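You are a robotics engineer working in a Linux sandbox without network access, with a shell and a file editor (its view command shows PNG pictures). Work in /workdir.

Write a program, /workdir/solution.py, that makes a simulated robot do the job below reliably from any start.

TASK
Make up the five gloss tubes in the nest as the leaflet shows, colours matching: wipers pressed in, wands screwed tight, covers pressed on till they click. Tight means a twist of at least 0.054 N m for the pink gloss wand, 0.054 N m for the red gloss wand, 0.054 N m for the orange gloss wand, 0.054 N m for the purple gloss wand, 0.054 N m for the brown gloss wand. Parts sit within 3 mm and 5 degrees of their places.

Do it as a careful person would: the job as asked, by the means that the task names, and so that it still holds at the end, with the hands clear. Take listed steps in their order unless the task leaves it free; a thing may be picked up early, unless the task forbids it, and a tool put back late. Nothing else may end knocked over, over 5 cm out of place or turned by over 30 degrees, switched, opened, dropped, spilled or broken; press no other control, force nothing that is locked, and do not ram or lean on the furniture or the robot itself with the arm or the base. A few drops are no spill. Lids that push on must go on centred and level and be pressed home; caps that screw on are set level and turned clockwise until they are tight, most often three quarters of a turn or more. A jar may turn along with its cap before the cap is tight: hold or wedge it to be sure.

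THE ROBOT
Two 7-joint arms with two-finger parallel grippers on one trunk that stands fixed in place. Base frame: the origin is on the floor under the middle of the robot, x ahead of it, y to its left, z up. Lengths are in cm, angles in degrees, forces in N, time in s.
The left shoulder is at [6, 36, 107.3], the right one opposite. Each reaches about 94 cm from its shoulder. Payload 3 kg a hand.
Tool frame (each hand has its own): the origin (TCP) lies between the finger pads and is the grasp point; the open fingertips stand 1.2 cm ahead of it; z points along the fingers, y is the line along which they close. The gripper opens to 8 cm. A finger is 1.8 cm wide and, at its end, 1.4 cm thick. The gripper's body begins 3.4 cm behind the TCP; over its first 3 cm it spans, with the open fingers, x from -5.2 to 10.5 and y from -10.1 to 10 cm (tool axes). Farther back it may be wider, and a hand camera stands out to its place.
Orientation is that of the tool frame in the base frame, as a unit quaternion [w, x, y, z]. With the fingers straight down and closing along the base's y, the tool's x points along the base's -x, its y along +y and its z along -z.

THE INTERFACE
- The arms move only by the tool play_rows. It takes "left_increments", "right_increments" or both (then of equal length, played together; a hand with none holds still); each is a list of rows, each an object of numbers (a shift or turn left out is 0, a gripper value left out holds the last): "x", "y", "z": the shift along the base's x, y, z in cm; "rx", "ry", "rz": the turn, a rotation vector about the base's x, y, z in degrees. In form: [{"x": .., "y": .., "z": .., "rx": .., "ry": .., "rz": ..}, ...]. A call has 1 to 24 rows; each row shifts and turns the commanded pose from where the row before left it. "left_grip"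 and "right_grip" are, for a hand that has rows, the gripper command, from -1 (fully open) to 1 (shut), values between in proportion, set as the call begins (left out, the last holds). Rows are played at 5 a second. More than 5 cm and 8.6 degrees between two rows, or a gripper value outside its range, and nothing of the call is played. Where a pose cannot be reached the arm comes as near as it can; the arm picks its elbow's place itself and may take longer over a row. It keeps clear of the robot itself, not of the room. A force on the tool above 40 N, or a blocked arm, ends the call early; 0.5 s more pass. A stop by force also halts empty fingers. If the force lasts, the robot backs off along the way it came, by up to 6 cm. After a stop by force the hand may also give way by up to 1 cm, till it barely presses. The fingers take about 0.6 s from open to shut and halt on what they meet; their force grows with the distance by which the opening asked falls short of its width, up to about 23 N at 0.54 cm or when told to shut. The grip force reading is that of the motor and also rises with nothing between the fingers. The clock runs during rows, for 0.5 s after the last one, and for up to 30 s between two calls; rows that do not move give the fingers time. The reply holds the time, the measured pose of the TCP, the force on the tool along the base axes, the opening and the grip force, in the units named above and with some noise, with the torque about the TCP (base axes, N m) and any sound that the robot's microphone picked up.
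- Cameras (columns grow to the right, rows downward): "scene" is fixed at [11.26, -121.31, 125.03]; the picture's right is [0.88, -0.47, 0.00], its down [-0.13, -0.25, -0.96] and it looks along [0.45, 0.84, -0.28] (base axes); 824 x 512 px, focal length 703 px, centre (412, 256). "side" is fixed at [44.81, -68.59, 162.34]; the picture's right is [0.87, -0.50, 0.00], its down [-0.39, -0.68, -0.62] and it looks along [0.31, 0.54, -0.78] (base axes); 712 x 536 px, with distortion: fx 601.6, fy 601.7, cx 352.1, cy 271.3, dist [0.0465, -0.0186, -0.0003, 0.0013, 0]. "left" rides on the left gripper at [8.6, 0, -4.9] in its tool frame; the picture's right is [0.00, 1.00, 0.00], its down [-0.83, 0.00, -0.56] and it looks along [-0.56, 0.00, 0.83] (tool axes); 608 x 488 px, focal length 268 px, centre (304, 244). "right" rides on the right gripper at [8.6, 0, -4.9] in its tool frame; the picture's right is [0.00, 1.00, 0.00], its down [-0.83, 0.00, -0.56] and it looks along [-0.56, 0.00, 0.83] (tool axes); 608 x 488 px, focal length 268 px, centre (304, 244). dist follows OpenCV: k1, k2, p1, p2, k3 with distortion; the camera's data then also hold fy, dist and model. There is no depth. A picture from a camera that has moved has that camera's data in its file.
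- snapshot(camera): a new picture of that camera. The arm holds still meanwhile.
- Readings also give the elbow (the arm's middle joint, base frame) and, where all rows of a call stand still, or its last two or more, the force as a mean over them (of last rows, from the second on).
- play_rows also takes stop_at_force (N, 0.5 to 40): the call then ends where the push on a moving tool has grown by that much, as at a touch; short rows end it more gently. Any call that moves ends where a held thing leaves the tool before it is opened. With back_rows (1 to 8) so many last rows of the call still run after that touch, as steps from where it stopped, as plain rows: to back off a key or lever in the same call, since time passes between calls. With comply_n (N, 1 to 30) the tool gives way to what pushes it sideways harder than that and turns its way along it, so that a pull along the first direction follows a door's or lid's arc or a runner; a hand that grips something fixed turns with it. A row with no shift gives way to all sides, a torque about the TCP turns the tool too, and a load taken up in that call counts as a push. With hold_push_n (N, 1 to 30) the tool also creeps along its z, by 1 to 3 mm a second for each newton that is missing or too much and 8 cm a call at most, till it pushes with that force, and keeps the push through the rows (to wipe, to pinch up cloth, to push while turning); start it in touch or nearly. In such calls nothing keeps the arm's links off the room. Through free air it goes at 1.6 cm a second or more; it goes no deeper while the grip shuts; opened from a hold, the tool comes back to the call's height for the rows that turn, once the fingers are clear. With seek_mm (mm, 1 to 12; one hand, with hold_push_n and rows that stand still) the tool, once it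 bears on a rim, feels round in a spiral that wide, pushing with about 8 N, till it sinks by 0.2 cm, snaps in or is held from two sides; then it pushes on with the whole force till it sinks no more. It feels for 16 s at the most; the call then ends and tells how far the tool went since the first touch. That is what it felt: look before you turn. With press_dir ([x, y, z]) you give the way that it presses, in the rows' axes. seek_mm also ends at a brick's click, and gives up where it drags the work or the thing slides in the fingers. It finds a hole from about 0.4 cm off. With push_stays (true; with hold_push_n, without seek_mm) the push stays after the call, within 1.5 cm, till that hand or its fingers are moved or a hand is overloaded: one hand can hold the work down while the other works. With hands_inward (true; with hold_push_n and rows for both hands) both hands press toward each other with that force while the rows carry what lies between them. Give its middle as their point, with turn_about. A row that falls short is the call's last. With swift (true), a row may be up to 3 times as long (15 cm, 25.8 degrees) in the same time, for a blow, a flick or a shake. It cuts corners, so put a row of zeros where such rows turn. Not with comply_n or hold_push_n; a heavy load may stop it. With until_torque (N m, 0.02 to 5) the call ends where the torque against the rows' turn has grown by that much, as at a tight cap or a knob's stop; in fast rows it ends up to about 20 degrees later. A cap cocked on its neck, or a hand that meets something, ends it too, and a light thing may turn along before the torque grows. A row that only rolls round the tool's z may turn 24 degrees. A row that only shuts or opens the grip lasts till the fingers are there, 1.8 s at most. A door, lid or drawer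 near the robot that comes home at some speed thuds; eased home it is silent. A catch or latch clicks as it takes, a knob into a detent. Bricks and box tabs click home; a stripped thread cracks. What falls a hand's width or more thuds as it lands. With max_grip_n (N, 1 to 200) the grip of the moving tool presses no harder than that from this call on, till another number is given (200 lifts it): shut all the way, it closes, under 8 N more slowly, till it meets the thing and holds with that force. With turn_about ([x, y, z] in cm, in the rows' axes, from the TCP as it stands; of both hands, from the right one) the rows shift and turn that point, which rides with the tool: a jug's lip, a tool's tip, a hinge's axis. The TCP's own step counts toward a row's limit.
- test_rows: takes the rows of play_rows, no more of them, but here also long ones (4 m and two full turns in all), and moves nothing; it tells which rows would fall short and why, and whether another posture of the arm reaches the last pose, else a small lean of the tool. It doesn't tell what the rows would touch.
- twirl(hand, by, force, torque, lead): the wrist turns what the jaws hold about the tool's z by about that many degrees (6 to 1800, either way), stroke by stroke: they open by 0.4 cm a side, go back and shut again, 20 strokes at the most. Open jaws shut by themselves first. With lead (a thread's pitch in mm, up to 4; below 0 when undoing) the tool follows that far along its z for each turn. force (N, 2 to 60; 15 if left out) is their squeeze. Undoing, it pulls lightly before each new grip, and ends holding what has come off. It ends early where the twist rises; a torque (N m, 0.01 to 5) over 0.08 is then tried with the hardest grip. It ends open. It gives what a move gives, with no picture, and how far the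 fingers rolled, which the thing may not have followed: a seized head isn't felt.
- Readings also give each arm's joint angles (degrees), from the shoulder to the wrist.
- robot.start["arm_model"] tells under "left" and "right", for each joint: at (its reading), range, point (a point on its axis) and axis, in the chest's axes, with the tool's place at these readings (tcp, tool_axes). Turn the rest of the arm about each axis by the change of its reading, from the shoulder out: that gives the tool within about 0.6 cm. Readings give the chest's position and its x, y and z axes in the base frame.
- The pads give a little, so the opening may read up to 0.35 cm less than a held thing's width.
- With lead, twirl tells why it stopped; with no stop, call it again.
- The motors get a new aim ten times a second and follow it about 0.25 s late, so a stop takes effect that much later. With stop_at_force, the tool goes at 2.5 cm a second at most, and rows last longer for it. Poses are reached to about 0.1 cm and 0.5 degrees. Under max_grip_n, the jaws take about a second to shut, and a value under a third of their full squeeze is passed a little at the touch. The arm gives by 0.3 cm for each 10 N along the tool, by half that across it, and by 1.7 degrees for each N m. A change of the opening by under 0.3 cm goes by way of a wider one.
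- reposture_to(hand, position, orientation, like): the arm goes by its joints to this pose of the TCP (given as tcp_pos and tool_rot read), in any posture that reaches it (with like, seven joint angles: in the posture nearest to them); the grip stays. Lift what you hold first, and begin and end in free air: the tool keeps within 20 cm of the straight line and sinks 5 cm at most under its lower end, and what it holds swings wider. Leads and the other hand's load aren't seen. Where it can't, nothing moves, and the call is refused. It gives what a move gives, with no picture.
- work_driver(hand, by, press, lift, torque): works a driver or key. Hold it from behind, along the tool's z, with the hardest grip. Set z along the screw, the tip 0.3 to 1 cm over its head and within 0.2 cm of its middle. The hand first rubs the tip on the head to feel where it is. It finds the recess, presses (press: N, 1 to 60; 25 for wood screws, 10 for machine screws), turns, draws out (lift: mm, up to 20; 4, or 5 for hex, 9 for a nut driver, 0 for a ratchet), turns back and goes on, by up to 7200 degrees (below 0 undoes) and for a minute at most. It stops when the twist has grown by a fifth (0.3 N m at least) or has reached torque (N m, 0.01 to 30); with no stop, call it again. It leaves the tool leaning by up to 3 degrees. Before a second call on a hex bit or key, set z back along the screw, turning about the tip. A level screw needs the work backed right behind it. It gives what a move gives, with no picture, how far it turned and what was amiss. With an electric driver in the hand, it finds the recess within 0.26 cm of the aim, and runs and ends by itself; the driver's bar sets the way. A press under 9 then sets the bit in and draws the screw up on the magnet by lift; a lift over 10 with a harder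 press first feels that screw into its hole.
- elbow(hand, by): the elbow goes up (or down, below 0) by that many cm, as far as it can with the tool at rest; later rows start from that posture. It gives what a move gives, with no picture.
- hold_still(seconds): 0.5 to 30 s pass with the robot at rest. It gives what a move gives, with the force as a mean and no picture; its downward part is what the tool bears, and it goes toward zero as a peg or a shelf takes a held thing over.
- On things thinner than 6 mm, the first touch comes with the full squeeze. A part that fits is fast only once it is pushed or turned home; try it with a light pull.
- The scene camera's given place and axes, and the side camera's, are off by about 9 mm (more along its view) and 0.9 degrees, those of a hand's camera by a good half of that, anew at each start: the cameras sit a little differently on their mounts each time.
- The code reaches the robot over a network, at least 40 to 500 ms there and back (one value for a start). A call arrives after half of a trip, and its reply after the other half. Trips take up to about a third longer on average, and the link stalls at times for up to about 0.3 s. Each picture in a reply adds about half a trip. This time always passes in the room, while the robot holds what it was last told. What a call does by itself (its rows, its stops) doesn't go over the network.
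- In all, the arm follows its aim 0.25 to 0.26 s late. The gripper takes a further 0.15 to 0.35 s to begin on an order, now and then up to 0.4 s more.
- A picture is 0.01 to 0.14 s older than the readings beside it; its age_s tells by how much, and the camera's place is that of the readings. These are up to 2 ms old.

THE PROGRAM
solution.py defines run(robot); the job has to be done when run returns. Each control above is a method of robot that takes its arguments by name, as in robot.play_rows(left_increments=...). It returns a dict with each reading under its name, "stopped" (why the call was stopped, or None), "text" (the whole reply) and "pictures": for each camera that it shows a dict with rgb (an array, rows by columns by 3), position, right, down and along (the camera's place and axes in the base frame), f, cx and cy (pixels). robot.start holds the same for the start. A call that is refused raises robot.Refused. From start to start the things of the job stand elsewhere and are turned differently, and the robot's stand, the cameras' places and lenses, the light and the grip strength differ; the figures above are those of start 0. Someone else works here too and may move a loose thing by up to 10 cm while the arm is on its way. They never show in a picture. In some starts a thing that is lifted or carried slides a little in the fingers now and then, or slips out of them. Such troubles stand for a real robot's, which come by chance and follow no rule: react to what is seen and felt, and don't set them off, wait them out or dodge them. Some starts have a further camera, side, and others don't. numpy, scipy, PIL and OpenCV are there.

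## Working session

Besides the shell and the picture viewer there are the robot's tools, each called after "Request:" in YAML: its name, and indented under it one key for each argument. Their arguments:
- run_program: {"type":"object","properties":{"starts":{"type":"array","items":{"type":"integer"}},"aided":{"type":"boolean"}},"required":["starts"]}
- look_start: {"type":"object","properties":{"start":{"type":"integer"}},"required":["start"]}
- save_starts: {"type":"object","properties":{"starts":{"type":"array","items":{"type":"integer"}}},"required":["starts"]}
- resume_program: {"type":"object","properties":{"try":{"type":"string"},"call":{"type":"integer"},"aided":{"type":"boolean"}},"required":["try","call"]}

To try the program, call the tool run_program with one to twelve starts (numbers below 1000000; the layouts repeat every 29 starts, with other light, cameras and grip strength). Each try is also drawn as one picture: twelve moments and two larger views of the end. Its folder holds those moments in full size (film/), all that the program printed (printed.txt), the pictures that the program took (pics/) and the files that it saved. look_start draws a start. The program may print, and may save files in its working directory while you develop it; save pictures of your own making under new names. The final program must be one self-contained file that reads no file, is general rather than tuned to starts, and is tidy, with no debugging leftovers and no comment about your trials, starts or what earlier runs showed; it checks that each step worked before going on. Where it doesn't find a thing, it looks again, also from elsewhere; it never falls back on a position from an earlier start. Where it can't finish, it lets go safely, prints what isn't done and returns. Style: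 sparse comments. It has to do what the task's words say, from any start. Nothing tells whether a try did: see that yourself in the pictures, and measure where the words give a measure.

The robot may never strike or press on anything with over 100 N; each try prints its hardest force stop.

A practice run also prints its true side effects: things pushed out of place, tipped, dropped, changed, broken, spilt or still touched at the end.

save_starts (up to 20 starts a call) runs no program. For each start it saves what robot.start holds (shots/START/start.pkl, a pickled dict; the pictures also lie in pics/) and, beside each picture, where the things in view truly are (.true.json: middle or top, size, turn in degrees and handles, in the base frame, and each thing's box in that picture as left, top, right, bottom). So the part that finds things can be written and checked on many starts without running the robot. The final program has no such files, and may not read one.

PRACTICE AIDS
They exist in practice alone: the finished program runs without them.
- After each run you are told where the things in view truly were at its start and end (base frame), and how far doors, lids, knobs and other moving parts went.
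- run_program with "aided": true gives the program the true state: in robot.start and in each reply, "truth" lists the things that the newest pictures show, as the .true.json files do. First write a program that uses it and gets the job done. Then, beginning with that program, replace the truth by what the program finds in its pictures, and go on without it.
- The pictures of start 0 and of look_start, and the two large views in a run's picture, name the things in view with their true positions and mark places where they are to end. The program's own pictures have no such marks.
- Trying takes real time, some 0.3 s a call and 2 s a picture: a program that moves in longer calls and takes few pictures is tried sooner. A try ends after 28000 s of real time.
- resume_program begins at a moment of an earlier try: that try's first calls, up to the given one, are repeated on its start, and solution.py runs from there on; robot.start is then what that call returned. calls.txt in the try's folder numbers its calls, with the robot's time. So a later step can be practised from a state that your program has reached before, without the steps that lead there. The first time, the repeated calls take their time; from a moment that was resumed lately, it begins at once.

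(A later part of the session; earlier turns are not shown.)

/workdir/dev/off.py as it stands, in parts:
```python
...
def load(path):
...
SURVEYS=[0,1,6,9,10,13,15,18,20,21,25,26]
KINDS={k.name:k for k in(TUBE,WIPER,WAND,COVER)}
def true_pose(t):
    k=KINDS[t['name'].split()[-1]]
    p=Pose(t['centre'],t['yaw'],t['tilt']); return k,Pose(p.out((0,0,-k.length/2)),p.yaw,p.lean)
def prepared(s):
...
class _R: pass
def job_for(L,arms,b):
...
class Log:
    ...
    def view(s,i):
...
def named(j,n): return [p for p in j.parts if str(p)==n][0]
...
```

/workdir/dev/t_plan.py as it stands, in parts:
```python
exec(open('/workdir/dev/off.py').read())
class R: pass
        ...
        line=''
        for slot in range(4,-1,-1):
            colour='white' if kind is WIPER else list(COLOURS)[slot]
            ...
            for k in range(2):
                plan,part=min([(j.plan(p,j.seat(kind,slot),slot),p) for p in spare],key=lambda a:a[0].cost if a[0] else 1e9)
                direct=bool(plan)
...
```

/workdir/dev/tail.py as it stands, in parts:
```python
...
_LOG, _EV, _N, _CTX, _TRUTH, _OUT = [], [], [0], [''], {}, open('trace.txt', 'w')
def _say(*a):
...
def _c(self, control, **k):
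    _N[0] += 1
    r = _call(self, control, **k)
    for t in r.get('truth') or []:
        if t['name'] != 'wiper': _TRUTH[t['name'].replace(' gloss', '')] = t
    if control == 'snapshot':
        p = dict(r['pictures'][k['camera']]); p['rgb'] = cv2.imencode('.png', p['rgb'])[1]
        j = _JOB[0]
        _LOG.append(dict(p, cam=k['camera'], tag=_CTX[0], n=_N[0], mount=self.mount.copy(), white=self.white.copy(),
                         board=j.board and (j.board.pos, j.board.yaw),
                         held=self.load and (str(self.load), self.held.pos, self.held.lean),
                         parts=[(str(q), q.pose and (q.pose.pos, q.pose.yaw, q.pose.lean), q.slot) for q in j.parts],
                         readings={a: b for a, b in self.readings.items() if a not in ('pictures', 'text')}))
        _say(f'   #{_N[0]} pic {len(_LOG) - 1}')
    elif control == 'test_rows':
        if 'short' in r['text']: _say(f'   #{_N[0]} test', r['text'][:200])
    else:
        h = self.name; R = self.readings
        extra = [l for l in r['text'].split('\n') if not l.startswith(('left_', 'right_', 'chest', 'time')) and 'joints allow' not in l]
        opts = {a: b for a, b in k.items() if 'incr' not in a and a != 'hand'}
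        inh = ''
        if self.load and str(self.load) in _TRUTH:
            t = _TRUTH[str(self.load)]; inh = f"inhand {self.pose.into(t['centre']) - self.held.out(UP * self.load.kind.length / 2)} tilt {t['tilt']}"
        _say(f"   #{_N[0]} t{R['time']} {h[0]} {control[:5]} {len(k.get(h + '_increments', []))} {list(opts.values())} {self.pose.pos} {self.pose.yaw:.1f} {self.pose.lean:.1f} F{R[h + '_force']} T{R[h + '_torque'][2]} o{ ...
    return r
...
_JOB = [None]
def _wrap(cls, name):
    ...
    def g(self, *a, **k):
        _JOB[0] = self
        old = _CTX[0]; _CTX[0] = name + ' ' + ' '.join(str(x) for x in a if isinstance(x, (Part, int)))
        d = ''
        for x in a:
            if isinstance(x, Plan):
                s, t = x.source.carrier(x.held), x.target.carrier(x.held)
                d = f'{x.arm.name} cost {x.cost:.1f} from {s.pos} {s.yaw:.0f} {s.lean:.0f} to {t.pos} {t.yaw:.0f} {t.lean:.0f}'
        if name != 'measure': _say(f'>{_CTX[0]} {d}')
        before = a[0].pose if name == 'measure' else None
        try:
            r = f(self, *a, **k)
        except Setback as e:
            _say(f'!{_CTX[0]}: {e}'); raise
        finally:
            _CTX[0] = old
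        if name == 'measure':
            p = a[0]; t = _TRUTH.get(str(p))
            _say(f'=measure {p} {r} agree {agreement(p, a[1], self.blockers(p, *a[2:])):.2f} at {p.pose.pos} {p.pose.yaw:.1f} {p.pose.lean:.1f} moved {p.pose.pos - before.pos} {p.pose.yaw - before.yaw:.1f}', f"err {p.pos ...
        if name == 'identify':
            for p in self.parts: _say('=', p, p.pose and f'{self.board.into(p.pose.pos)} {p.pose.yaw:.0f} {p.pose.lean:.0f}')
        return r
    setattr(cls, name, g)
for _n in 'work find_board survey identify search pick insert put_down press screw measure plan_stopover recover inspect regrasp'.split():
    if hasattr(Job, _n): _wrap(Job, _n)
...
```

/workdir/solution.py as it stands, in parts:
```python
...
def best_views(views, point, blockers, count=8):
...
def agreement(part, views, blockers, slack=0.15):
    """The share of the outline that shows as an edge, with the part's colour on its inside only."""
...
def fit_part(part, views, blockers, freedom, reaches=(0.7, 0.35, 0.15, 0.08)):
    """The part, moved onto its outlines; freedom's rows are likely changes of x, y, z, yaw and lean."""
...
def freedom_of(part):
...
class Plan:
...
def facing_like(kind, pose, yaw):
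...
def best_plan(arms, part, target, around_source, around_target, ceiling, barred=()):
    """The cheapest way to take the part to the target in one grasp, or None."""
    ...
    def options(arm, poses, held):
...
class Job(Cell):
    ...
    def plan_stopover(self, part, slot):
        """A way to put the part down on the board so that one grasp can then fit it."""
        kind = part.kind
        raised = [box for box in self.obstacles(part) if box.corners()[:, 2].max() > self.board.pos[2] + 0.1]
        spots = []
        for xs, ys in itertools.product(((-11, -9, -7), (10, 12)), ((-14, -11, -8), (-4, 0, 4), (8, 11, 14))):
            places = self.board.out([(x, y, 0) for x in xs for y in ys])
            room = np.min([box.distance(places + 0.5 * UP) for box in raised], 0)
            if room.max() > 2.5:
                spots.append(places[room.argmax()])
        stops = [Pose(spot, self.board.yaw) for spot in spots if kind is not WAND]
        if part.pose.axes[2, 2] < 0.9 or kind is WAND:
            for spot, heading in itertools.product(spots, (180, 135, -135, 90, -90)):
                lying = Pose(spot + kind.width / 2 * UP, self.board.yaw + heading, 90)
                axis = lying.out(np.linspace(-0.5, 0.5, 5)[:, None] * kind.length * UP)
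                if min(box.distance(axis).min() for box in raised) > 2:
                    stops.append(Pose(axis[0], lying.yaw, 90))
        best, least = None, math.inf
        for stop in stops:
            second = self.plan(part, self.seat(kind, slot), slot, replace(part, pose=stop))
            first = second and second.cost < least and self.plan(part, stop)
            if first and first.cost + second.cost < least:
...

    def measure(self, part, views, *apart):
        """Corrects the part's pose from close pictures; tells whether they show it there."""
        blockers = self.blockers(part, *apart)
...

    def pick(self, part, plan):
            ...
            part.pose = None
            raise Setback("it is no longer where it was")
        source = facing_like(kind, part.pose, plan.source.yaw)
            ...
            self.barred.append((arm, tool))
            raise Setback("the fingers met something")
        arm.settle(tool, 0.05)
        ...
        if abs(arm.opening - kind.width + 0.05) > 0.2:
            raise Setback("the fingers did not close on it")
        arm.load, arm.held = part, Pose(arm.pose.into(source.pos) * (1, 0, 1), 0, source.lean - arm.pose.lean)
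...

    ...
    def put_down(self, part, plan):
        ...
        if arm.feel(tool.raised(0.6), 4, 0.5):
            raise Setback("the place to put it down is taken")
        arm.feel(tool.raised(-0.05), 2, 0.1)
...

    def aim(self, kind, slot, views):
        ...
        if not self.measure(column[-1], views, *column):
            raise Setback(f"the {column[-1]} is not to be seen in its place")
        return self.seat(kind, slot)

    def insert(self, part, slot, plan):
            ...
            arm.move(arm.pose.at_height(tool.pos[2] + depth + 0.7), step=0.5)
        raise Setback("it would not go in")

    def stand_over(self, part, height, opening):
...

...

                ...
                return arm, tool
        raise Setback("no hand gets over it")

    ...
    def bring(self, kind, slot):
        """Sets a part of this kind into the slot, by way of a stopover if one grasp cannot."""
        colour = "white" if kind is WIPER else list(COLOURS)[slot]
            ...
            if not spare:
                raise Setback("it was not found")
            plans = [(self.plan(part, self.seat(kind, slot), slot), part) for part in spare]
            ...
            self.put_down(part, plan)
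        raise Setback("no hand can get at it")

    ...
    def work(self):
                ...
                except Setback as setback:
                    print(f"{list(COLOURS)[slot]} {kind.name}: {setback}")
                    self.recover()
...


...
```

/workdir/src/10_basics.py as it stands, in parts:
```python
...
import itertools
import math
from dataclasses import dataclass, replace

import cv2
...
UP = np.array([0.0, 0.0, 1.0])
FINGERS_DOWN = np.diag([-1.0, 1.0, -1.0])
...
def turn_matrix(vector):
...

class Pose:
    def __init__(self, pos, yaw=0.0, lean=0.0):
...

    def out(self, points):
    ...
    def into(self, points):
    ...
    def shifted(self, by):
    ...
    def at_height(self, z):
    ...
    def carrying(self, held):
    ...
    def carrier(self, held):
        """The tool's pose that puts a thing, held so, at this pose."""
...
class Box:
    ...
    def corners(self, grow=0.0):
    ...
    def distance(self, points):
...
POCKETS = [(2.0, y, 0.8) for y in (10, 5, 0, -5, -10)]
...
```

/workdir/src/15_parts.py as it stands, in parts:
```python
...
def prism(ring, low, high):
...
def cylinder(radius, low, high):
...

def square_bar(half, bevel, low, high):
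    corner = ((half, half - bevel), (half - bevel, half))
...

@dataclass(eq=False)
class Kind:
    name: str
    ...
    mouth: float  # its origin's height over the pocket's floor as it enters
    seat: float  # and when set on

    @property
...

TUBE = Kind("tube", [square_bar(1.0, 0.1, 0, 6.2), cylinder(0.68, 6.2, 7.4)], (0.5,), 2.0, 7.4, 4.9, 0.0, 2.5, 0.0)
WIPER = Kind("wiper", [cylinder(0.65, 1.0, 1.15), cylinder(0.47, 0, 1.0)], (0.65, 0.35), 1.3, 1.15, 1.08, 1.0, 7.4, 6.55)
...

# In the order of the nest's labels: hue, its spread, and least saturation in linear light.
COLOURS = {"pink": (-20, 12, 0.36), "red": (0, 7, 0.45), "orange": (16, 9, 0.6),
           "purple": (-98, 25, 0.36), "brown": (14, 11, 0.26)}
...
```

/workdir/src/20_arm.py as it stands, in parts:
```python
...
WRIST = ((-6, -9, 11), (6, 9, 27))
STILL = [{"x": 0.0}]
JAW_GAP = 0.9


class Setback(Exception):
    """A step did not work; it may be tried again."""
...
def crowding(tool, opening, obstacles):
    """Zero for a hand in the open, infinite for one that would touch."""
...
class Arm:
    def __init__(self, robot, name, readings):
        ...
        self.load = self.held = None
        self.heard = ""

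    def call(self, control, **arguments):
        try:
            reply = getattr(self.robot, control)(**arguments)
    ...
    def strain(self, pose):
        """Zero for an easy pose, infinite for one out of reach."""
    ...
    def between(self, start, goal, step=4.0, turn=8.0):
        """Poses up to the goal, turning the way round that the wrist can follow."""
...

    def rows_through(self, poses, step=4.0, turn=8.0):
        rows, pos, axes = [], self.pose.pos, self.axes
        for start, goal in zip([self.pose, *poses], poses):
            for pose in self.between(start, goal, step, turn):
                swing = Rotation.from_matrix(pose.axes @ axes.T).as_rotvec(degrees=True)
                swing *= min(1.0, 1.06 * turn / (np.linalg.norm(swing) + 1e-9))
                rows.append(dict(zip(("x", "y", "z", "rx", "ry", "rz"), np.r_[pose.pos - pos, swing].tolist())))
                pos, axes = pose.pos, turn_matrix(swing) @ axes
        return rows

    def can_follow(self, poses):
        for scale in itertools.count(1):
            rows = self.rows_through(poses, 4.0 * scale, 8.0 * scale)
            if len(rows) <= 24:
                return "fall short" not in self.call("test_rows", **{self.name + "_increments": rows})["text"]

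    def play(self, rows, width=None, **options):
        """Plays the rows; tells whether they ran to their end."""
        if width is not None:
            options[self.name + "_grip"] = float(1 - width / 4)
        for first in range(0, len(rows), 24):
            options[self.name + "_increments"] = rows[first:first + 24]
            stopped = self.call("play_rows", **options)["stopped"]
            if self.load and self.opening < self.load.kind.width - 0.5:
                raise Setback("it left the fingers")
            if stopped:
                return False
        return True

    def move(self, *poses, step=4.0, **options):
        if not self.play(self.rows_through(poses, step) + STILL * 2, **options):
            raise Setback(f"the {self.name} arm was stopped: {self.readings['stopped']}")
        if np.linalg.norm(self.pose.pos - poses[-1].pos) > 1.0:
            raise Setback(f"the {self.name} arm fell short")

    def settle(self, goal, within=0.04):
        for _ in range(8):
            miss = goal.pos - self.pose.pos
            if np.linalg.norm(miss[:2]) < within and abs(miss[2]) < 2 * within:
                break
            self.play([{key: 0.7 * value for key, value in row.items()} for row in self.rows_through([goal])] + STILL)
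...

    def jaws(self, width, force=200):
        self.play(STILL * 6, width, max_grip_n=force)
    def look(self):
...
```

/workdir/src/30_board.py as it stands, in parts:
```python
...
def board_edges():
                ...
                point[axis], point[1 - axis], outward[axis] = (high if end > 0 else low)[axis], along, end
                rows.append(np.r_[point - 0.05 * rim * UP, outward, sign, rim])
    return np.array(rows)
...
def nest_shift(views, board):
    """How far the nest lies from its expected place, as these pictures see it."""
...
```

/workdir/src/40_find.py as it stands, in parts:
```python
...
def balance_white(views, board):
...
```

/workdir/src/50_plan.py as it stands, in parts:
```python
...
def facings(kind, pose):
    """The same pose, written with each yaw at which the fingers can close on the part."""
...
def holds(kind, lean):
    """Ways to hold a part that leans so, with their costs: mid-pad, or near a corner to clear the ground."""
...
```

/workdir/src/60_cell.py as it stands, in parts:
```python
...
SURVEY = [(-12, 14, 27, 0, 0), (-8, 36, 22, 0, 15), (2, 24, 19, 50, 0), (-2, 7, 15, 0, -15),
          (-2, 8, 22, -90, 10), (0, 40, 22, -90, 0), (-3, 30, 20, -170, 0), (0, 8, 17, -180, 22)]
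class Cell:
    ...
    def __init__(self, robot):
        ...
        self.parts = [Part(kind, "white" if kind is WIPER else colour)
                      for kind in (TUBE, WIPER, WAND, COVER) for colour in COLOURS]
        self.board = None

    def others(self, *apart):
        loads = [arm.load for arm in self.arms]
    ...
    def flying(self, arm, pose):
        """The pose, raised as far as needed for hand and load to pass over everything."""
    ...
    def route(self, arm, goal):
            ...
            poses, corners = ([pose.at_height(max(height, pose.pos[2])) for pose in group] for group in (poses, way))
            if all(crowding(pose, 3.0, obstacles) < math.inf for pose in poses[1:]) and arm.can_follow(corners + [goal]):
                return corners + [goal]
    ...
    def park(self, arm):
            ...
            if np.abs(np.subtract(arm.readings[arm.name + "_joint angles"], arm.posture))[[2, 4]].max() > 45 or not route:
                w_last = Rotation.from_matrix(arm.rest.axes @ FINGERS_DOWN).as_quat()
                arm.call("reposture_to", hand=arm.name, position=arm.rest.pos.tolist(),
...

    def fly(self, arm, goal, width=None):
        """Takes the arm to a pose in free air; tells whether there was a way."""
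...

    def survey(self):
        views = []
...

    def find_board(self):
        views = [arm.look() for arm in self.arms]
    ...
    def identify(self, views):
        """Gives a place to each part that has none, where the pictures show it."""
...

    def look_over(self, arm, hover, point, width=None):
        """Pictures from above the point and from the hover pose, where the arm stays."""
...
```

```bash
cd /workdir && cp -r src /tmp/src_013 && python - <<'E'
import re
def sub(f,a,b,n=1):
    s=open(f).read(); assert s.count(a)>=1,(f,a); open(f,'w').write(s.replace(a,b) if n==0 else s.replace(a,b,n))
f='src/10_basics.py'
sub(f,"import math\n","import math\nfrom contextlib import suppress\n")
sub(f,"""class Pose:""","""def turn_between(first, second):
    return Rotation.from_matrix(second @ first.T).as_rotvec(degrees=True)


class Pose:""")
f='src/15_parts.py'
s=open(f).read()
a=s.index("def square_bar"); b=s.index("@dataclass(eq=False)\nclass Kind")
s=s[:a]+'''def square_bar(half, bevel, length):
    inner, signs = half - bevel, list(itertools.product((-1, 1), repeat=2))
    sides = [(sx * x, sy * y) for sx, sy in signs for x, y in ((half, inner), (inner, half))]
    return np.r_[prism(sides, bevel, length - bevel), prism(np.multiply(signs, inner), 0, length)]


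'''+s[b:]
a=s.index("TUBE = Kind"); b=s.index("# In the order of the nest")
s=s[:a]+'''TUBE = Kind("tube", [square_bar(0.99, 0.09, 6.2), cylinder(0.68, 6.2, 7.4)], rims=(0.6,),
            width=2.0, length=7.4, grip=4.9, pad=0.0, mouth=2.5, seat=0.0, home=0.0, push=7)
WIPER = Kind("wiper", [cylinder(0.65, 1.0, 1.15), cylinder(0.47, 0, 1.0)], rims=(0.66, 0.43),
             width=1.3, length=1.15, grip=1.08, pad=0.8, mouth=7.4, seat=6.75, home=6.4, push=3)
WAND = Kind("wand", [cylinder(0.9, 5.5, 7.6), cylinder(0.2, 1.4, 5.5)], rims=(0.885,),
            width=1.8, length=7.6, grip=6.6, pad=0.3, mouth=7.55, seat=1.3, home=0.7, push=3)
COVER = Kind("cover", [cylinder(1.08, 0, 3.4)], rims=(1.07,),
             width=2.15, length=3.4, grip=2.1, pad=0.2, mouth=8.3, seat=6.3, home=6.2, push=4)
KINDS = (TUBE, WIPER, WAND, COVER)

'''+s[b:]
s=s.replace("    seat: float  # and when set on\n","    seat: float  # when it is let go\n    home: float  # and when it is fast\n    push: float  # the force, in N, with which it is set in\n")
open(f,'w').write(s)
sub('src/30_board.py',"point - 0.05 * rim * UP","point - (0.04 + 0.05 * rim) * UP")

f='src/20_arm.py'
s=open(f).read()
s=s.replace('STILL = [{"x": 0.0}]','STILL = [np.zeros(6)]')
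s=s.replace('''        self.heard = ""

    def call''','''        self.heard = ""
        self.aim, self.aim_axes, self.samples = self.pose.pos, self.axes, 1

    def call''')
a=s.index("    def rows_through"); b=s.index("    def jaws")
s=s[:a]+'''    def rows_through(self, poses, step=4.0, turn=8.0):
        rows, pos, axes = [], self.aim, self.aim_axes
        for start, goal in zip([self.pose, *poses], poses):
            for pose in self.between(start, goal, step, turn):
                swing = turn_between(axes, pose.axes)
                swing *= min(1.0, 1.06 * turn / (np.linalg.norm(swing) + 1e-9))
                rows.append(np.r_[pose.pos - pos, swing])
                pos, axes = pose.pos, turn_matrix(swing) @ axes
        return rows

    def increments(self, rows):
        return {self.name + "_increments": [dict(zip(("x", "y", "z", "rx", "ry", "rz"), row.tolist())) for row in rows]}

    def track(self, rows=None):
        """Estimates the commanded pose, about which the measured one scatters; without rows, from scratch."""
        for row in rows or []:
            self.aim, self.aim_axes = self.aim + row[:3], turn_matrix(row[3:]) @ self.aim_axes
        miss, swing = self.pose.pos - self.aim, turn_between(self.aim_axes, self.axes)
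        if rows is None or np.linalg.norm(miss) > 0.45 or np.linalg.norm(swing) > 2:
            self.samples = 0
        if not self.samples or np.any(rows):
            self.samples = min(self.samples + 1, 5)
            self.aim, self.aim_axes = self.aim + miss / self.samples, turn_matrix(swing / self.samples) @ self.aim_axes

    def can_follow(self, poses):
        for scale in itertools.count(1):
            rows = self.rows_through(poses, 4.0 * scale, 8.0 * scale)
            if len(rows) <= 24:
                return "fall short" not in self.call("test_rows", **self.increments(rows))["text"]

    def play(self, rows, width=None, **options):
        """Plays the rows; tells whether they ran to their end."""
        if width is not None:
            options[self.name + "_grip"] = float(1 - width / 4)
        for first in range(0, len(rows), 24):
            batch = rows[first:first + 24]
            stopped = self.call("play_rows", **self.increments(batch), **options)["stopped"]
            self.track(None if stopped else batch)
            if self.load and self.opening < self.load.kind.width - 0.6:
                self.load.pose, self.load = None, None
                raise Setback("it slipped out of the fingers")
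            if stopped:
                return False
        return True

    def move(self, *poses, step=4.0, **options):
        if not self.play(self.rows_through(poses, step) + STILL * 2, **options):
            raise Setback(f"the {self.name} arm was stopped: {self.readings['stopped']}")
        if np.linalg.norm(self.pose.pos - poses[-1].pos) > 1.0:
            raise Setback(f"the {self.name} arm fell short")

    def feel(self, goal, force, step):
        """Goes toward the goal until a touch; tells whether there was one."""
        return not self.play(self.rows_through([goal], step) + STILL, stop_at_force=force)

    def twirl(self, by):
        self.call("twirl", hand=self.name, by=by, force=15, torque=0.08, lead=math.copysign(THREAD_LEAD_MM, by))
        self.track()

    def twist(self):
        """The torque about the vertical, as a mean."""
        readings = [self.call("hold_still", seconds=0.5)[self.name + "_torque"][2] for _ in range(3)]
        return float(np.mean(readings))

    def reposture(self):
        x, y, z, w = Rotation.from_matrix(self.rest.axes @ FINGERS_DOWN).as_quat().tolist()
        with suppress(Setback):
            self.call("reposture_to", hand=self.name, position=self.rest.pos.tolist(), orientation=[w, x, y, z], like=self.posture)
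            self.track()

'''+s[b:]
s=s.replace("JAW_GAP = 0.9\n","JAW_GAP = 0.9\nTHREAD_LEAD_MM = 2.8\n")
open(f,'w').write(s)

f='src/60_cell.py'
s=open(f).read()
s=s.replace("for kind in (TUBE, WIPER, WAND, COVER) for","for kind in KINDS for")
s=s.replace("        self.board = None\n","        self.board = None\n        self.surveys = 0\n",1)
s=s.replace("for pose in poses[1:]) and arm","for pose in [goal] + poses[1:]) and arm")
a=s.index("                w_last = "); b=s.index("    def fly(")
s=s[:a]+"                arm.reposture()\n\n"+s[b:]
a=s.index("    def survey("); b=s.index("    def find_board")
s=s[:a]+'''    def hover(self, arm, tool, width=None):
        if not self.fly(arm, self.flying(arm, tool), width):
            raise Setback(f"the {arm.name} arm has no way there")

    def rise(self, arm):
        arm.move(self.flying(arm, arm.pose), step=1.5)

    def survey(self):
        """Pictures of the whole bench, each time from other places."""
        shift = Pose((0, 0, 0), 137 * self.surveys).out((4, 0, 0)) * (self.surveys > 0)
        self.surveys += 1
        views = []
        for arm in self.arms:
            for x, y, z, yaw, lean in SURVEY:
                if self.fly(arm, Pose(self.board.out((x, y * arm.side, z)) + shift, self.board.yaw + yaw * arm.side, lean), 3.0):
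                    views.append(arm.look())
        return views

'''+s[b:]
a=s.index("    def look_over(")
s=s[:a]+'''    def search(self):
        """Looks the bench over again, for lost parts and for moved ones."""
        views = self.survey()
        for part in self.others():
            blockers = self.blockers(part)
            if part.slot is None and agreement(part, best_views(views, part.middle, blockers, 5), blockers) < 0.3:
                part.pose = None
        self.identify(views)

    def look_over(self, arm, tool, point, width=None, all_round=False):
        """Pictures from above the point, or all round it, and from above the tool's pose, where the arm stays."""
        hover = self.flying(arm, tool)
        shifts = Pose((0, 0, 0), hover.yaw).out([(7, 0, 0), (-5, 0, 0), (3, 7, 0), (3, -7, 0), (0, 7, 0), (0, -7, 0), (0, 0, 6)])
        stands = sorted((hover.shifted(shift) for shift in shifts),
                        key=lambda pose: np.linalg.norm((pose.out(CAMERA) - point)[:2]))
        views = []
        for stand in stands:
            fresh = all(np.linalg.norm(stand.pos - view.tool.pos) > 4 for view in views)
            if fresh and len(views) < (4 if all_round else 1) and self.fly(arm, stand, width):
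                views.append(arm.look())
        self.hover(arm, tool, width)
        return views + [arm.look()]
'''
open(f,'w').write(s)
sub('src/20_arm.py',"WRIST = ","CAMERA = (-8.6, 0, 4.9)\nWRIST = ")
E
cat > src/70_job.py <<'E'


# ---------------------------------------------------------------- the job

NUDGES = [(0, 0), (0, 0), (0.12, 0), (-0.12, 0), (0, 0.12), (0, -0.12), (0.25, 0), (-0.25, 0)]
TIGHT_NM = 0.054
TRIES = 4


class Job(Cell):
    def __init__(self, robot):
        super().__init__(robot)
        self.barred = []

    def place(self, slot, height):
        return Pose(self.board.out(POCKETS[slot]) + height * UP, self.board.yaw)

    def plan(self, part, target, slot=None, standing_in=None):
        hosts = [] if slot is None else self.column(slot)
        return best_plan(self.arms, standing_in or part, target, self.obstacles(part), self.obstacles(part, *hosts),
                         self.ceiling, self.barred)

    def plan_stopover(self, part, slot):
        """A way to put the part down on the board so that one grasp can then fit it."""
        kind = part.kind
        raised = [box for box in self.obstacles(part) if box.corners()[:, 2].max() > self.board.pos[2] + 0.1]
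        spots = []
        for xs, ys in itertools.product(((-11, -9, -7), (10, 12)), ((-14, -11, -8), (-4, 0, 4), (8, 11, 14))):
            places = self.board.out([(x, y, 0) for x in xs for y in ys])
            room = np.min([box.distance(places + 0.5 * UP) for box in raised], 0)
            if room.max() > 2.5:
                spots.append(places[room.argmax()])
        stops = [Pose(spot, self.board.yaw) for spot in spots if kind is not WAND]
        if part.pose.axes[2, 2] < 0.9 or kind is WAND:
            for spot, heading in itertools.product(spots, (180, 135, -135, 90, -90)):
                lying = Pose(spot + kind.width / 2 * UP, self.board.yaw + heading, 90)
                axis = lying.out(np.linspace(-0.5, 0.5, 5)[:, None] * kind.length * UP)
                if min(box.distance(axis).min() for box in raised) > 2:
                    stops.append(Pose(axis[0], lying.yaw, 90))
        best, least = None, math.inf
        for stop in stops:
            second = self.plan(part, self.place(slot, kind.seat), slot, replace(part, pose=stop))
            first = second and second.cost < least and self.plan(part, stop)
            if first and first.cost + second.cost < least:
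                best, least = first, first.cost + second.cost
        return best

    def measure(self, part, views, *apart):
        """Corrects the part's pose from close pictures; tells whether they show it there."""
        blockers = self.blockers(part, *apart)
        fit = fit_part(part, views, blockers, freedom_of(part), (0.35, 0.15, 0.08, 0.08))
        seen = agreement(fit, views, blockers) > 0.3 and np.linalg.norm(fit.middle - part.middle) < 0.8
        if seen:
            part.pose = fit.pose
        return seen

    def pick(self, part, plan):
        arm, kind = plan.arm, part.kind
        views = self.look_over(arm, plan.source.carrier(plan.held), part.middle, kind.width + JAW_GAP, not part.pose.plumb)
        if not self.measure(part, views):
            part.pose = None
            raise Setback("it is no longer where it was")
        part.pose = facing_like(kind, part.pose, plan.source.yaw)
        tool = part.pose.carrier(plan.held)
        arm.move(self.flying(arm, tool))
        if arm.feel(tool.raised(0.6), 5, 0.5) or arm.feel(tool, 5, 0.2) and arm.pose.pos[2] > tool.pos[2] + 0.25:
            self.barred.append((arm, tool))
            part.pose = None
            raise Setback("the fingers met something")
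        arm.jaws(0, 15 if kind is WIPER else 200)
        if abs(arm.opening - kind.width + 0.05) > 0.2:
            arm.jaws(max(arm.opening, kind.width) + JAW_GAP)
            part.pose = None
            raise Setback("the fingers did not close on it")
        arm.load, arm.held = part, Pose(arm.pose.into(part.pose.pos) * (1, 0, 1), 0, part.pose.lean - arm.pose.lean)
        arm.look()
        arm.move(tool.raised(1.2), step=0.4)
        arm.move(self.flying(arm, tool), step=1.5)

    def let_go(self, arm):
        part, arm.load = arm.load, None
        part.pose = arm.pose.carrying(arm.held)
        arm.jaws(part.kind.width + JAW_GAP)
        self.rise(arm)

    def put_down(self, arm, target):
        part, tool = arm.load, target.carrier(arm.held)
        self.hover(arm, tool)
        arm.look()
        if arm.feel(tool.raised(0.8), 4, 0.4):
            raise Setback("the place to put it down is taken")
        arm.feel(tool.raised(-0.3), 2.5, 0.1)
        self.let_go(arm)
        part.pose = target

    def sight(self, slot, views):
        """How far the slot's column lies from its expected place, in close pictures."""
        column, shifts = self.column(slot), [np.zeros(3), nest_shift(views, self.board)]
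        if column:
            if not self.measure(column[-1], views, *column):
                raise Setback(f"the {column[-1]} is not to be seen in its place")
            shifts.append((column[-1].pose.pos - self.place(slot, 0).pos) * (1, 1, 0))
        return np.mean(shifts, 0)

    def insert(self, part, slot, plan):
        arm, kind = plan.arm, part.kind
        depth = kind.mouth - kind.seat
        views = self.look_over(arm, plan.target.carrier(arm.held), plan.target.pos)
        seat = plan.target.shifted(self.sight(slot, views))
        for nudge in NUDGES:
            tool = Pose(seat.out((*nudge, 0)), seat.yaw).carrier(arm.held)
            stages = [(depth + 0.8, 0.5), (depth + 0.3, 0.2), (depth - 0.5, 0.1)] + [(0.4, 0.3)] * (depth > 1) + [(-0.3, 0.1)]
            touched = any(arm.feel(tool.raised(height), kind.push, step) for height, step in stages)
            last = depth - 0.2
            while touched and 0.2 < arm.pose.pos[2] - tool.pos[2] < last - 0.1:
                last = arm.pose.pos[2] - tool.pos[2]
                touched = arm.feel(arm.pose.at_height(tool.pos[2] - 0.3), 1.4 * kind.push, 0.15)
            if arm.pose.pos[2] - tool.pos[2] < min(0.4 * depth, 0.8):
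                self.let_go(arm)
                part.pose, part.slot = self.place(slot, kind.seat), slot
                return
            arm.move(arm.pose.at_height(tool.pos[2] + depth + 0.7), step=0.5)
        raise Setback("it would not go in")

    def stand_over(self, part, height, opening):
        """Brings an upright hand over a part in the nest; gives the arm and its pose at that height in the slot."""
        obstacles, spot = self.obstacles(*self.column(part.slot)), self.place(part.slot, height).pos
        tools = [(arm, Pose(spot, arm.pose.yaw + turn)) for arm in self.arms for turn in range(0, 360, 30)]

        def cost(arm, tool):
            return arm.strain(tool) + crowding(tool, opening, obstacles) + len(arm.between(arm.pose, tool)) / 10

        for arm, tool in sorted(tools, key=lambda pair: cost(*pair))[:6]:
            if self.fly(arm, self.flying(arm, tool), opening):
                return arm, tool
        raise Setback("no hand gets over it")

    def press(self, part, force):
        """Presses on the part's top with shut fingers; gives how far it stands proud."""
        arm, tool = self.stand_over(part, part.kind.home + part.kind.length + 1.2, 0.0)
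        arm.jaws(0)
        arm.feel(tool.raised(-1.0), force, 0.12)
        proud = arm.pose.pos[2] - tool.pos[2]
        self.rise(arm)
        arm.look()
        return proud

    def is_tight(self, arm):
        """Turns the cap on a little with a light grip, and feels whether it resists."""
        slack = arm.twist()
        arm.jaws(0, 12)
        for _ in range(6):
            arm.play([np.array([0, 0, 0, 0, 0, -1.5])] * 2 + STILL)
            tight = arm.twist() - slack > 1.6 * TIGHT_NM
            if tight:
                break
        arm.jaws(WAND.width + JAW_GAP)
        return tight

    def screw(self, part):
        arm, tool = self.stand_over(part, WAND.seat + WAND.grip + 0.5, WAND.width + JAW_GAP)
        if arm.feel(tool.raised(1.0), 5, 0.4) or arm.feel(tool, 5, 0.3):
            raise Setback("the fingers met something")
        for _ in range(4):
            arm.twirl(900)
            tight = self.is_tight(arm)
            if tight:
                break
            arm.move(tool.raised(-0.2))
        self.rise(arm)
        return tight

    def snapped(self):
        return any(word in arm.heard for arm in self.arms for word in ("snap", "click"))

    def fasten(self, part):
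        """Screws or presses the part home, and checks its height."""
        kind = part.kind
        if kind is WAND and not self.screw(part):
            raise Setback("it does not get tight")
        for force in (8, 18, 28):
            proud = self.press(part, force)
            if abs(proud) < 0.25 and (kind in (TUBE, WAND) or self.snapped()):
                part.pose, part.fast = self.place(part.slot, kind.home), True
                return
            if abs(proud) > 0.6:
                break
        raise Setback("it does not go home")

    def spares(self, kind, slot):
        colour = "white" if kind is WIPER else list(COLOURS)[slot]
        return [part for part in self.others() if part.kind is kind and part.colour == colour and part.slot is None]

    def bring(self, kind, slot):
        """Sets a part of this kind into the slot, by way of a stopover if one grasp cannot."""
        for arm in self.arms:
            arm.heard = ""
        for _ in range(3):
            if not self.spares(kind, slot):
                raise Setback("it was not found")
            plans = [(self.plan(part, self.place(slot, kind.seat), slot), part) for part in self.spares(kind, slot)]
            plan, part = min(plans, key=lambda pair: pair[0].cost if pair[0] else math.inf)
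            if plan:
                self.pick(part, plan)
                self.insert(part, slot, plan)
                return
            plan = self.plan_stopover(part, slot)
            if not plan:
                break
            self.pick(part, plan)
            self.put_down(plan.arm, plan.target)
        raise Setback("no hand can get at it")

    def recover(self):
        for arm in self.arms:
            with suppress(Setback):
                self.rise(arm)
                if arm.load:
                    self.put_down(arm, arm.load.pose)
        if any(arm.load for arm in self.arms):
            raise Setback("a part could not be put back")
        if not all(part.pose for part in self.parts):
            self.search()

    def work(self):
        self.identify(self.find_board())
        self.recover()
        for level, kind in enumerate(KINDS):
            awkward_first = sorted(reversed(range(len(POCKETS))),
                                   key=lambda slot: all(part.pose.plumb for part in self.spares(kind, slot)))
            for slot in awkward_first * TRIES:
                if sum(part.fast for part in self.column(slot)) == level:
                    try:
                        if len(self.column(slot)) == level:
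                            self.bring(kind, slot)
                        self.fasten(self.column(slot)[-1])
                    except Setback as setback:
                        print(f"{list(COLOURS)[slot]} {kind.name}: {setback}")
                        self.recover()
        for arm in self.arms:
            self.park(arm)


def run(robot):
    Job(robot).work()
E
python - <<'E'
s=open('/workdir/dev/tail.py').read()
s=s.replace("""    for t in r.get('truth') or []:
        if t['name'] != 'wiper': _TRUTH[t['name'].replace(' gloss', '')] = t
""","""    _loads = [str(a.load) for a in _JOB[0].arms]
    for t in r.get('truth') or []:
        n = t['name'].replace(' gloss', '')
        if n != 'wiper':
            o = _TRUTH.get(n); _TRUTH[n] = t
            if o and n not in _loads and (np.abs(np.subtract(o['centre'], t['centre'])).max() > .25 or abs(o['tilt'] - t['tilt']) > 4):
                _say(f"!MOVED #{_N[0]} {n} {o['centre']} {o['tilt']} -> {t['centre']} {t['tilt']}")
    W = [t for t in r.get('truth') or [] if t['name'] == 'wiper']
    if W:
        t = min(W, key=lambda t: np.linalg.norm(self.pose.pos - t['centre']))
        _TRUTH.pop('white wiper', None)
        if self.load and np.linalg.norm(self.pose.pos - t['centre']) < 2.3: _TRUTH['white wiper'] = t
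""")
s=s.replace("    elif control == 'test_rows':","    elif control == 'hold_still':\n        _say(f'   #{_N[0]} still', self.readings[self.name + '_torque'])\n    elif control == 'test_rows':")
s=s.replace("{self.pose.pos} {self.pose.yaw:.1f}","{self.pose.pos} d{np.round((self.pose.pos - self.aim) * 100).astype(int) if 0 else ''}{self.pose.yaw:.1f}").replace(" d{np.round((self.pose.pos - self.aim) * 100).astype(int) if 0 else ''}"," ")
s=s.replace("        if name == 'identify':","        if name in ('press', 'screw', 'sight'): _say(f'={name} {np.round(r, 2)}')\n        if name == 'identify':")
s=s.replace("if name != 'measure': _say","if name not in ('measure', 'sight'): _say")
s=s.replace("recover inspect regrasp'","recover inspect regrasp sight'")
open('/workdir/dev/tail.py','w').write(s)
s=open('/workdir/dev/off.py').read()
s=s.replace("KINDS={k.name:k for k in(TUBE,WIPER,WAND,COVER)}","KIND={k.name:k for k in KINDS}").replace("k=KINDS[","k=KIND[")
open('/workdir/dev/off.py','w').write(s)
s=open('/workdir/dev/t_plan.py').read().replace("j.seat(kind,slot)","j.place(slot,kind.seat)").replace("for slot in range(4,-1,-1):","for slot in sorted(range(4,-1,-1),key=lambda s:all(p.pose.plumb for p in j.spares(kind,s))):")
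open('/workdir/dev/t_plan.py','w').write(s)
E
cat src/*.py dev/tail.py > solution.py; python -m pyflakes solution.py 2>/dev/null | head; (python dev/t_plan.py 0 15 18 > /tmp/p1.txt 2>&1 &  python dev/t_plan.py 20 25 1 > /tmp/p2.txt 2>&1; wait); cat /tmp/p1.txt /tmp/p2.txt | grep -v -e wiper -e "   wand"
```

```text
== 0 [ 70.54 -10.92  75.83] missing [] 24.2
   tube  r0.2(123,0>90,0) 0s | r0.1(59,0>90,0) 0s | r0.1(72,0>90,0) 0s | l1.7(-81,0>-90,0) 0s | l0.5(-45,0>-90,0) 0s |
   cover  NONE 4s | r1.7(90,0>60,0) 0s | r0.1(45,0>60,0) 0s | r2.3(90,0>60,0) 0s | r4.3(-180,10>105,10) 0s |
== 15 [ 65.52 -10.97  75.89] missing [] 21.5
   tube  r6.1(-1,-28>135,11) r12.2(135,45>0,-45) 1s | r0.2(-1,0>90,0) 0s | l3.4(-42,-10>-90,-10) 0s | r0.2(-1,0>90,0) 0s | l1.4(-156,0>-90,0) 0s |
   cover  r2.5(-180,-10>60,-10) 0s | r0.8(45,0>60,0) 0s | r0.1(60,0>60,0) 0s | r1.3(90,0>75,0) 0s | r2.1(-30,0>75,0) 0s |
== 18 [ 55.48 -10.94  75.87] missing [] 21.5
   tube  l5.7(-0,-28>-135,10) l11.8(-135,45>0,-45) 2s | r0.3(163,0>90,0) 0s | l0.1(-40,0>-90,0) 0s | l0.1(-56,0>-90,0) 0s | l0.1(-24,0>-90,0) 0s |
   cover  r2.2(7,0>135,-0) r12.0(135,45>0,-45) 5s | r2.4(90,0>45,0) l12.7(-135,45>-60,-45) 6s | r0.1(0,0>60,0) 0s | r0.2(15,0>75,0) 0s | r0.1(45,0>75,0) 0s |
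== 20 [ 65.5  -15.97  75.87] missing [] 23.9
   tube  r6.2(177,36>0,-3) l12.8(-180,54>-90,-36) 1s | r0.2(33,0>90,0) 0s | r0.3(163,0>90,0) 0s | r2.0(120,0>90,0) 0s | r0.1(73,0>90,0) 0s |
   cover  r7.7(1,-10>135,-10) r11.4(135,45>30,-45) 4s | l12.6(-180,54>-60,-37) 0s | r0.2(0,0>60,0) 0s | r0.1(60,0>60,0) 0s | r1.2(60,0>75,0) 0s |
== 25 [ 55.51 -10.96  75.85] missing [] 23.3
   tube  r0.9(92,0>90,0) 0s | l0.2(-76,0>-90,0) 0s | l0.1(-53,0>-90,0) 0s | r0.0(85,0>90,0) 0s | r2.1(147,0>90,0) 0s |
   cover  l12.2(-180,54>-120,-36) 0s | r0.5(30,0>60,0) 0s | r0.1(30,0>60,0) 0s | l0.1(-105,0>-90,0) 0s | r0.2(-30,0>75,0) 0s |
== 1 [60.49 -5.96 75.86] missing [] 23.0
   tube  r0.1(107,0>90,0) 0s | l0.0(-73,0>-90,0) 0s | l0.1(-49,0>-90,0) 0s | l0.2(9,0>-90,0) 0s | r0.1(24,0>90,0) 0s |
   cover  l13.0(0,-45>-150,46) 0s | r0.5(0,0>75,0) 0s | r0.1(30,0>75,0) 0s | r0.1(75,0>75,0) 0s | r0.5(60,0>75,0) 0s |
```

```bash
cd /workdir && cat > dev/mkjobs.py <<'E'
exec(open('/workdir/dev/off.py').read())
for s in map(int,sys.argv[1:]):
    L,arms,views,b=prepared(s); balance_white(views,b)
    j=job_for(L,arms,b); j.identify(views)
    pickle.dump((L[0]['readings'],(b.pos,b.yaw),[(p.pose.pos,p.pose.yaw,p.pose.lean) for p in j.parts]),open(f'/workdir/dev/job{s}.pkl','wb'))
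E
cat >> dev/off.py <<'E'
def saved_job(s):
    rd,b,ps=pickle.load(open(f'/workdir/dev/job{s}.pkl','rb')); r=_R(); r.start=rd; j=Job(r); j.board=Pose(*b)
    for p,q in zip(j.parts,ps): p.pose=Pose(*q)
    return j
E
(python dev/mkjobs.py 0 1 6 9 10 13 & python dev/mkjobs.py 15 18 20 21 25 26; wait)
cat > /tmp/a.py <<'E'
exec(open('/workdir/dev/off.py').read())
for s in SURVEYS:
    j=saved_job(s)
    for p in j.parts:
        if not p.pose.plumb: print(s,p,p.middle,j.board.into(p.middle),round(p.pose.yaw),round(p.pose.lean))
j=saved_job(0); p=named(j,'pink cover'); arm=j.arms[1]
for src in facings(COVER,p.pose):
    for c,h in holds(COVER,src.lean):
        t=src.carrier(h)
        if arm.strain(t)<1e9: print(round(t.yaw),round(t.lean),c,arm.strain(t),arm.strain(t.at_height(j.ceiling+3.4)),crowding(t,3.05,j.obstacles(p)),[i for i,b in enumerate(j.obstacles(p)) if crowding(t,3.05,[b])>1e9])
E
python /tmp/a.py
```

```text
0 pink cover [ 90.23 -42.12  76.02] [ 19.64 -31.23   0.18] 4 91
1 brown cover [ 42.81 -36.58  76.02] [-17.68 -30.63   0.16] 180 91
6 pink tube [41.06 34.26 75.94] [-9.42 40.29  0.07] 110 91
9 brown cover [ 45.74 -32.71  76.01] [ -4.76 -36.74   0.16] 271 92
10 red tube [66.58 43.78 76.01] [ 6.12 39.77  0.13] 86 91
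15 pink tube [ 84.09 -11.12  77.74] [18.57 -0.17  1.85] -1 51
18 orange tube [73.97  0.56 77.72] [18.5  11.49  1.86] 0 52
18 orange cover [ 45.31 -47.61  76.05] [-10.2  -36.66   0.18] 270 90
18 purple cover [ 73.28 -37.74  76.06] [ 17.78 -26.82   0.2 ] 7 90
20 pink tube [ 84.06 -11.26  77.73] [18.57  4.69  1.85] -3 51
20 purple cover [ 47.83 -31.73  76.05] [-17.69 -15.74   0.17] 180 91
20 brown cover [ 83.24 -24.85  76.01] [17.74 -8.9   0.14] 1 90
25 orange cover [ 37.84 -29.73  76.03] [-17.69 -18.75   0.19] 180 90
4 -20 0.8 1.964028483900848 1.0955421050752578 inf [43]
4 -28 0.0 1.3286577905494483 0.46983888221130893 inf [0, 1, 3, 18, 43]
4 -28 0.8 1.0158232441365564 0.3123801760567368 inf [0, 1, 3, 18, 43]
4 -28 0.8 1.3265543681737835 0.5156448255972255 inf [1, 18, 43]
4 -36 0.0 0.7931198171626941 0.12518684723749338 inf [0, 1, 3, 18, 39, 43]
4 -36 0.8 0.5608387124316568 0.07932188764845526 inf [0, 1, 3, 18, 39, 43]
4 -36 0.8 0.7460474705584915 0.13214980738554793 inf [0, 1, 3, 18, 39, 43]
4 -45 0.0 0.970514048131944 0.07214703608992755 inf [0, 1, 3, 18, 39, 40, 43, 44]
4 -45 0.8 0.792900969313403 0.07200845639436546 inf [0, 1, 3, 18, 39, 40, 43, 44]
4 -45 0.8 0.8492195293529952 0.072138942985634 inf [0, 1, 3, 18, 39, 43, 44]
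184 20 0.8 2.9506360938796568 2.0821497150540664 inf [43]
184 28 0.0 2.3178140542175623 1.458995145879423 inf [0, 3, 43]
184 28 0.8 2.315237393635994 1.5043278510594358 inf [43]
184 28 0.8 2.006878224701064 1.3034351566212443 inf [0, 3, 43]
184 36 0.0 1.7863682814680115 1.1184353115428107 inf [0, 3, 39, 43]
184 36 0.8 1.7390926391309913 1.1251949759580477 inf [3, 39, 43]
184 36 0.8 1.5561265925497028 1.0746097677665056 inf [0, 3, 39, 43]
184 45 0.0 1.9680167855476616 1.0696497735056452 inf [0, 1, 3, 39, 40, 43, 44]
184 45 0.8 1.8468478192515378 1.0697672328841767 inf [1, 3, 39, 43, 44]
184 45 0.8 1.7925535647089226 1.0716610517898852 inf [0, 1, 3, 39, 40, 43, 44]
184 54 0.0 2.8585803874050226 1.558633454798355 inf [0, 1, 3, 18, 39, 43, 44, 47, 52]
184 54 0.8 2.714428259220988 1.5594951810013802 inf [0, 1, 3, 18, 39, 43, 44, 47, 52]
184 54 0.8 2.6916332499336137 1.5626530604418782 inf [0, 1, 3, 18, 39, 43, 44, 47, 52]
```

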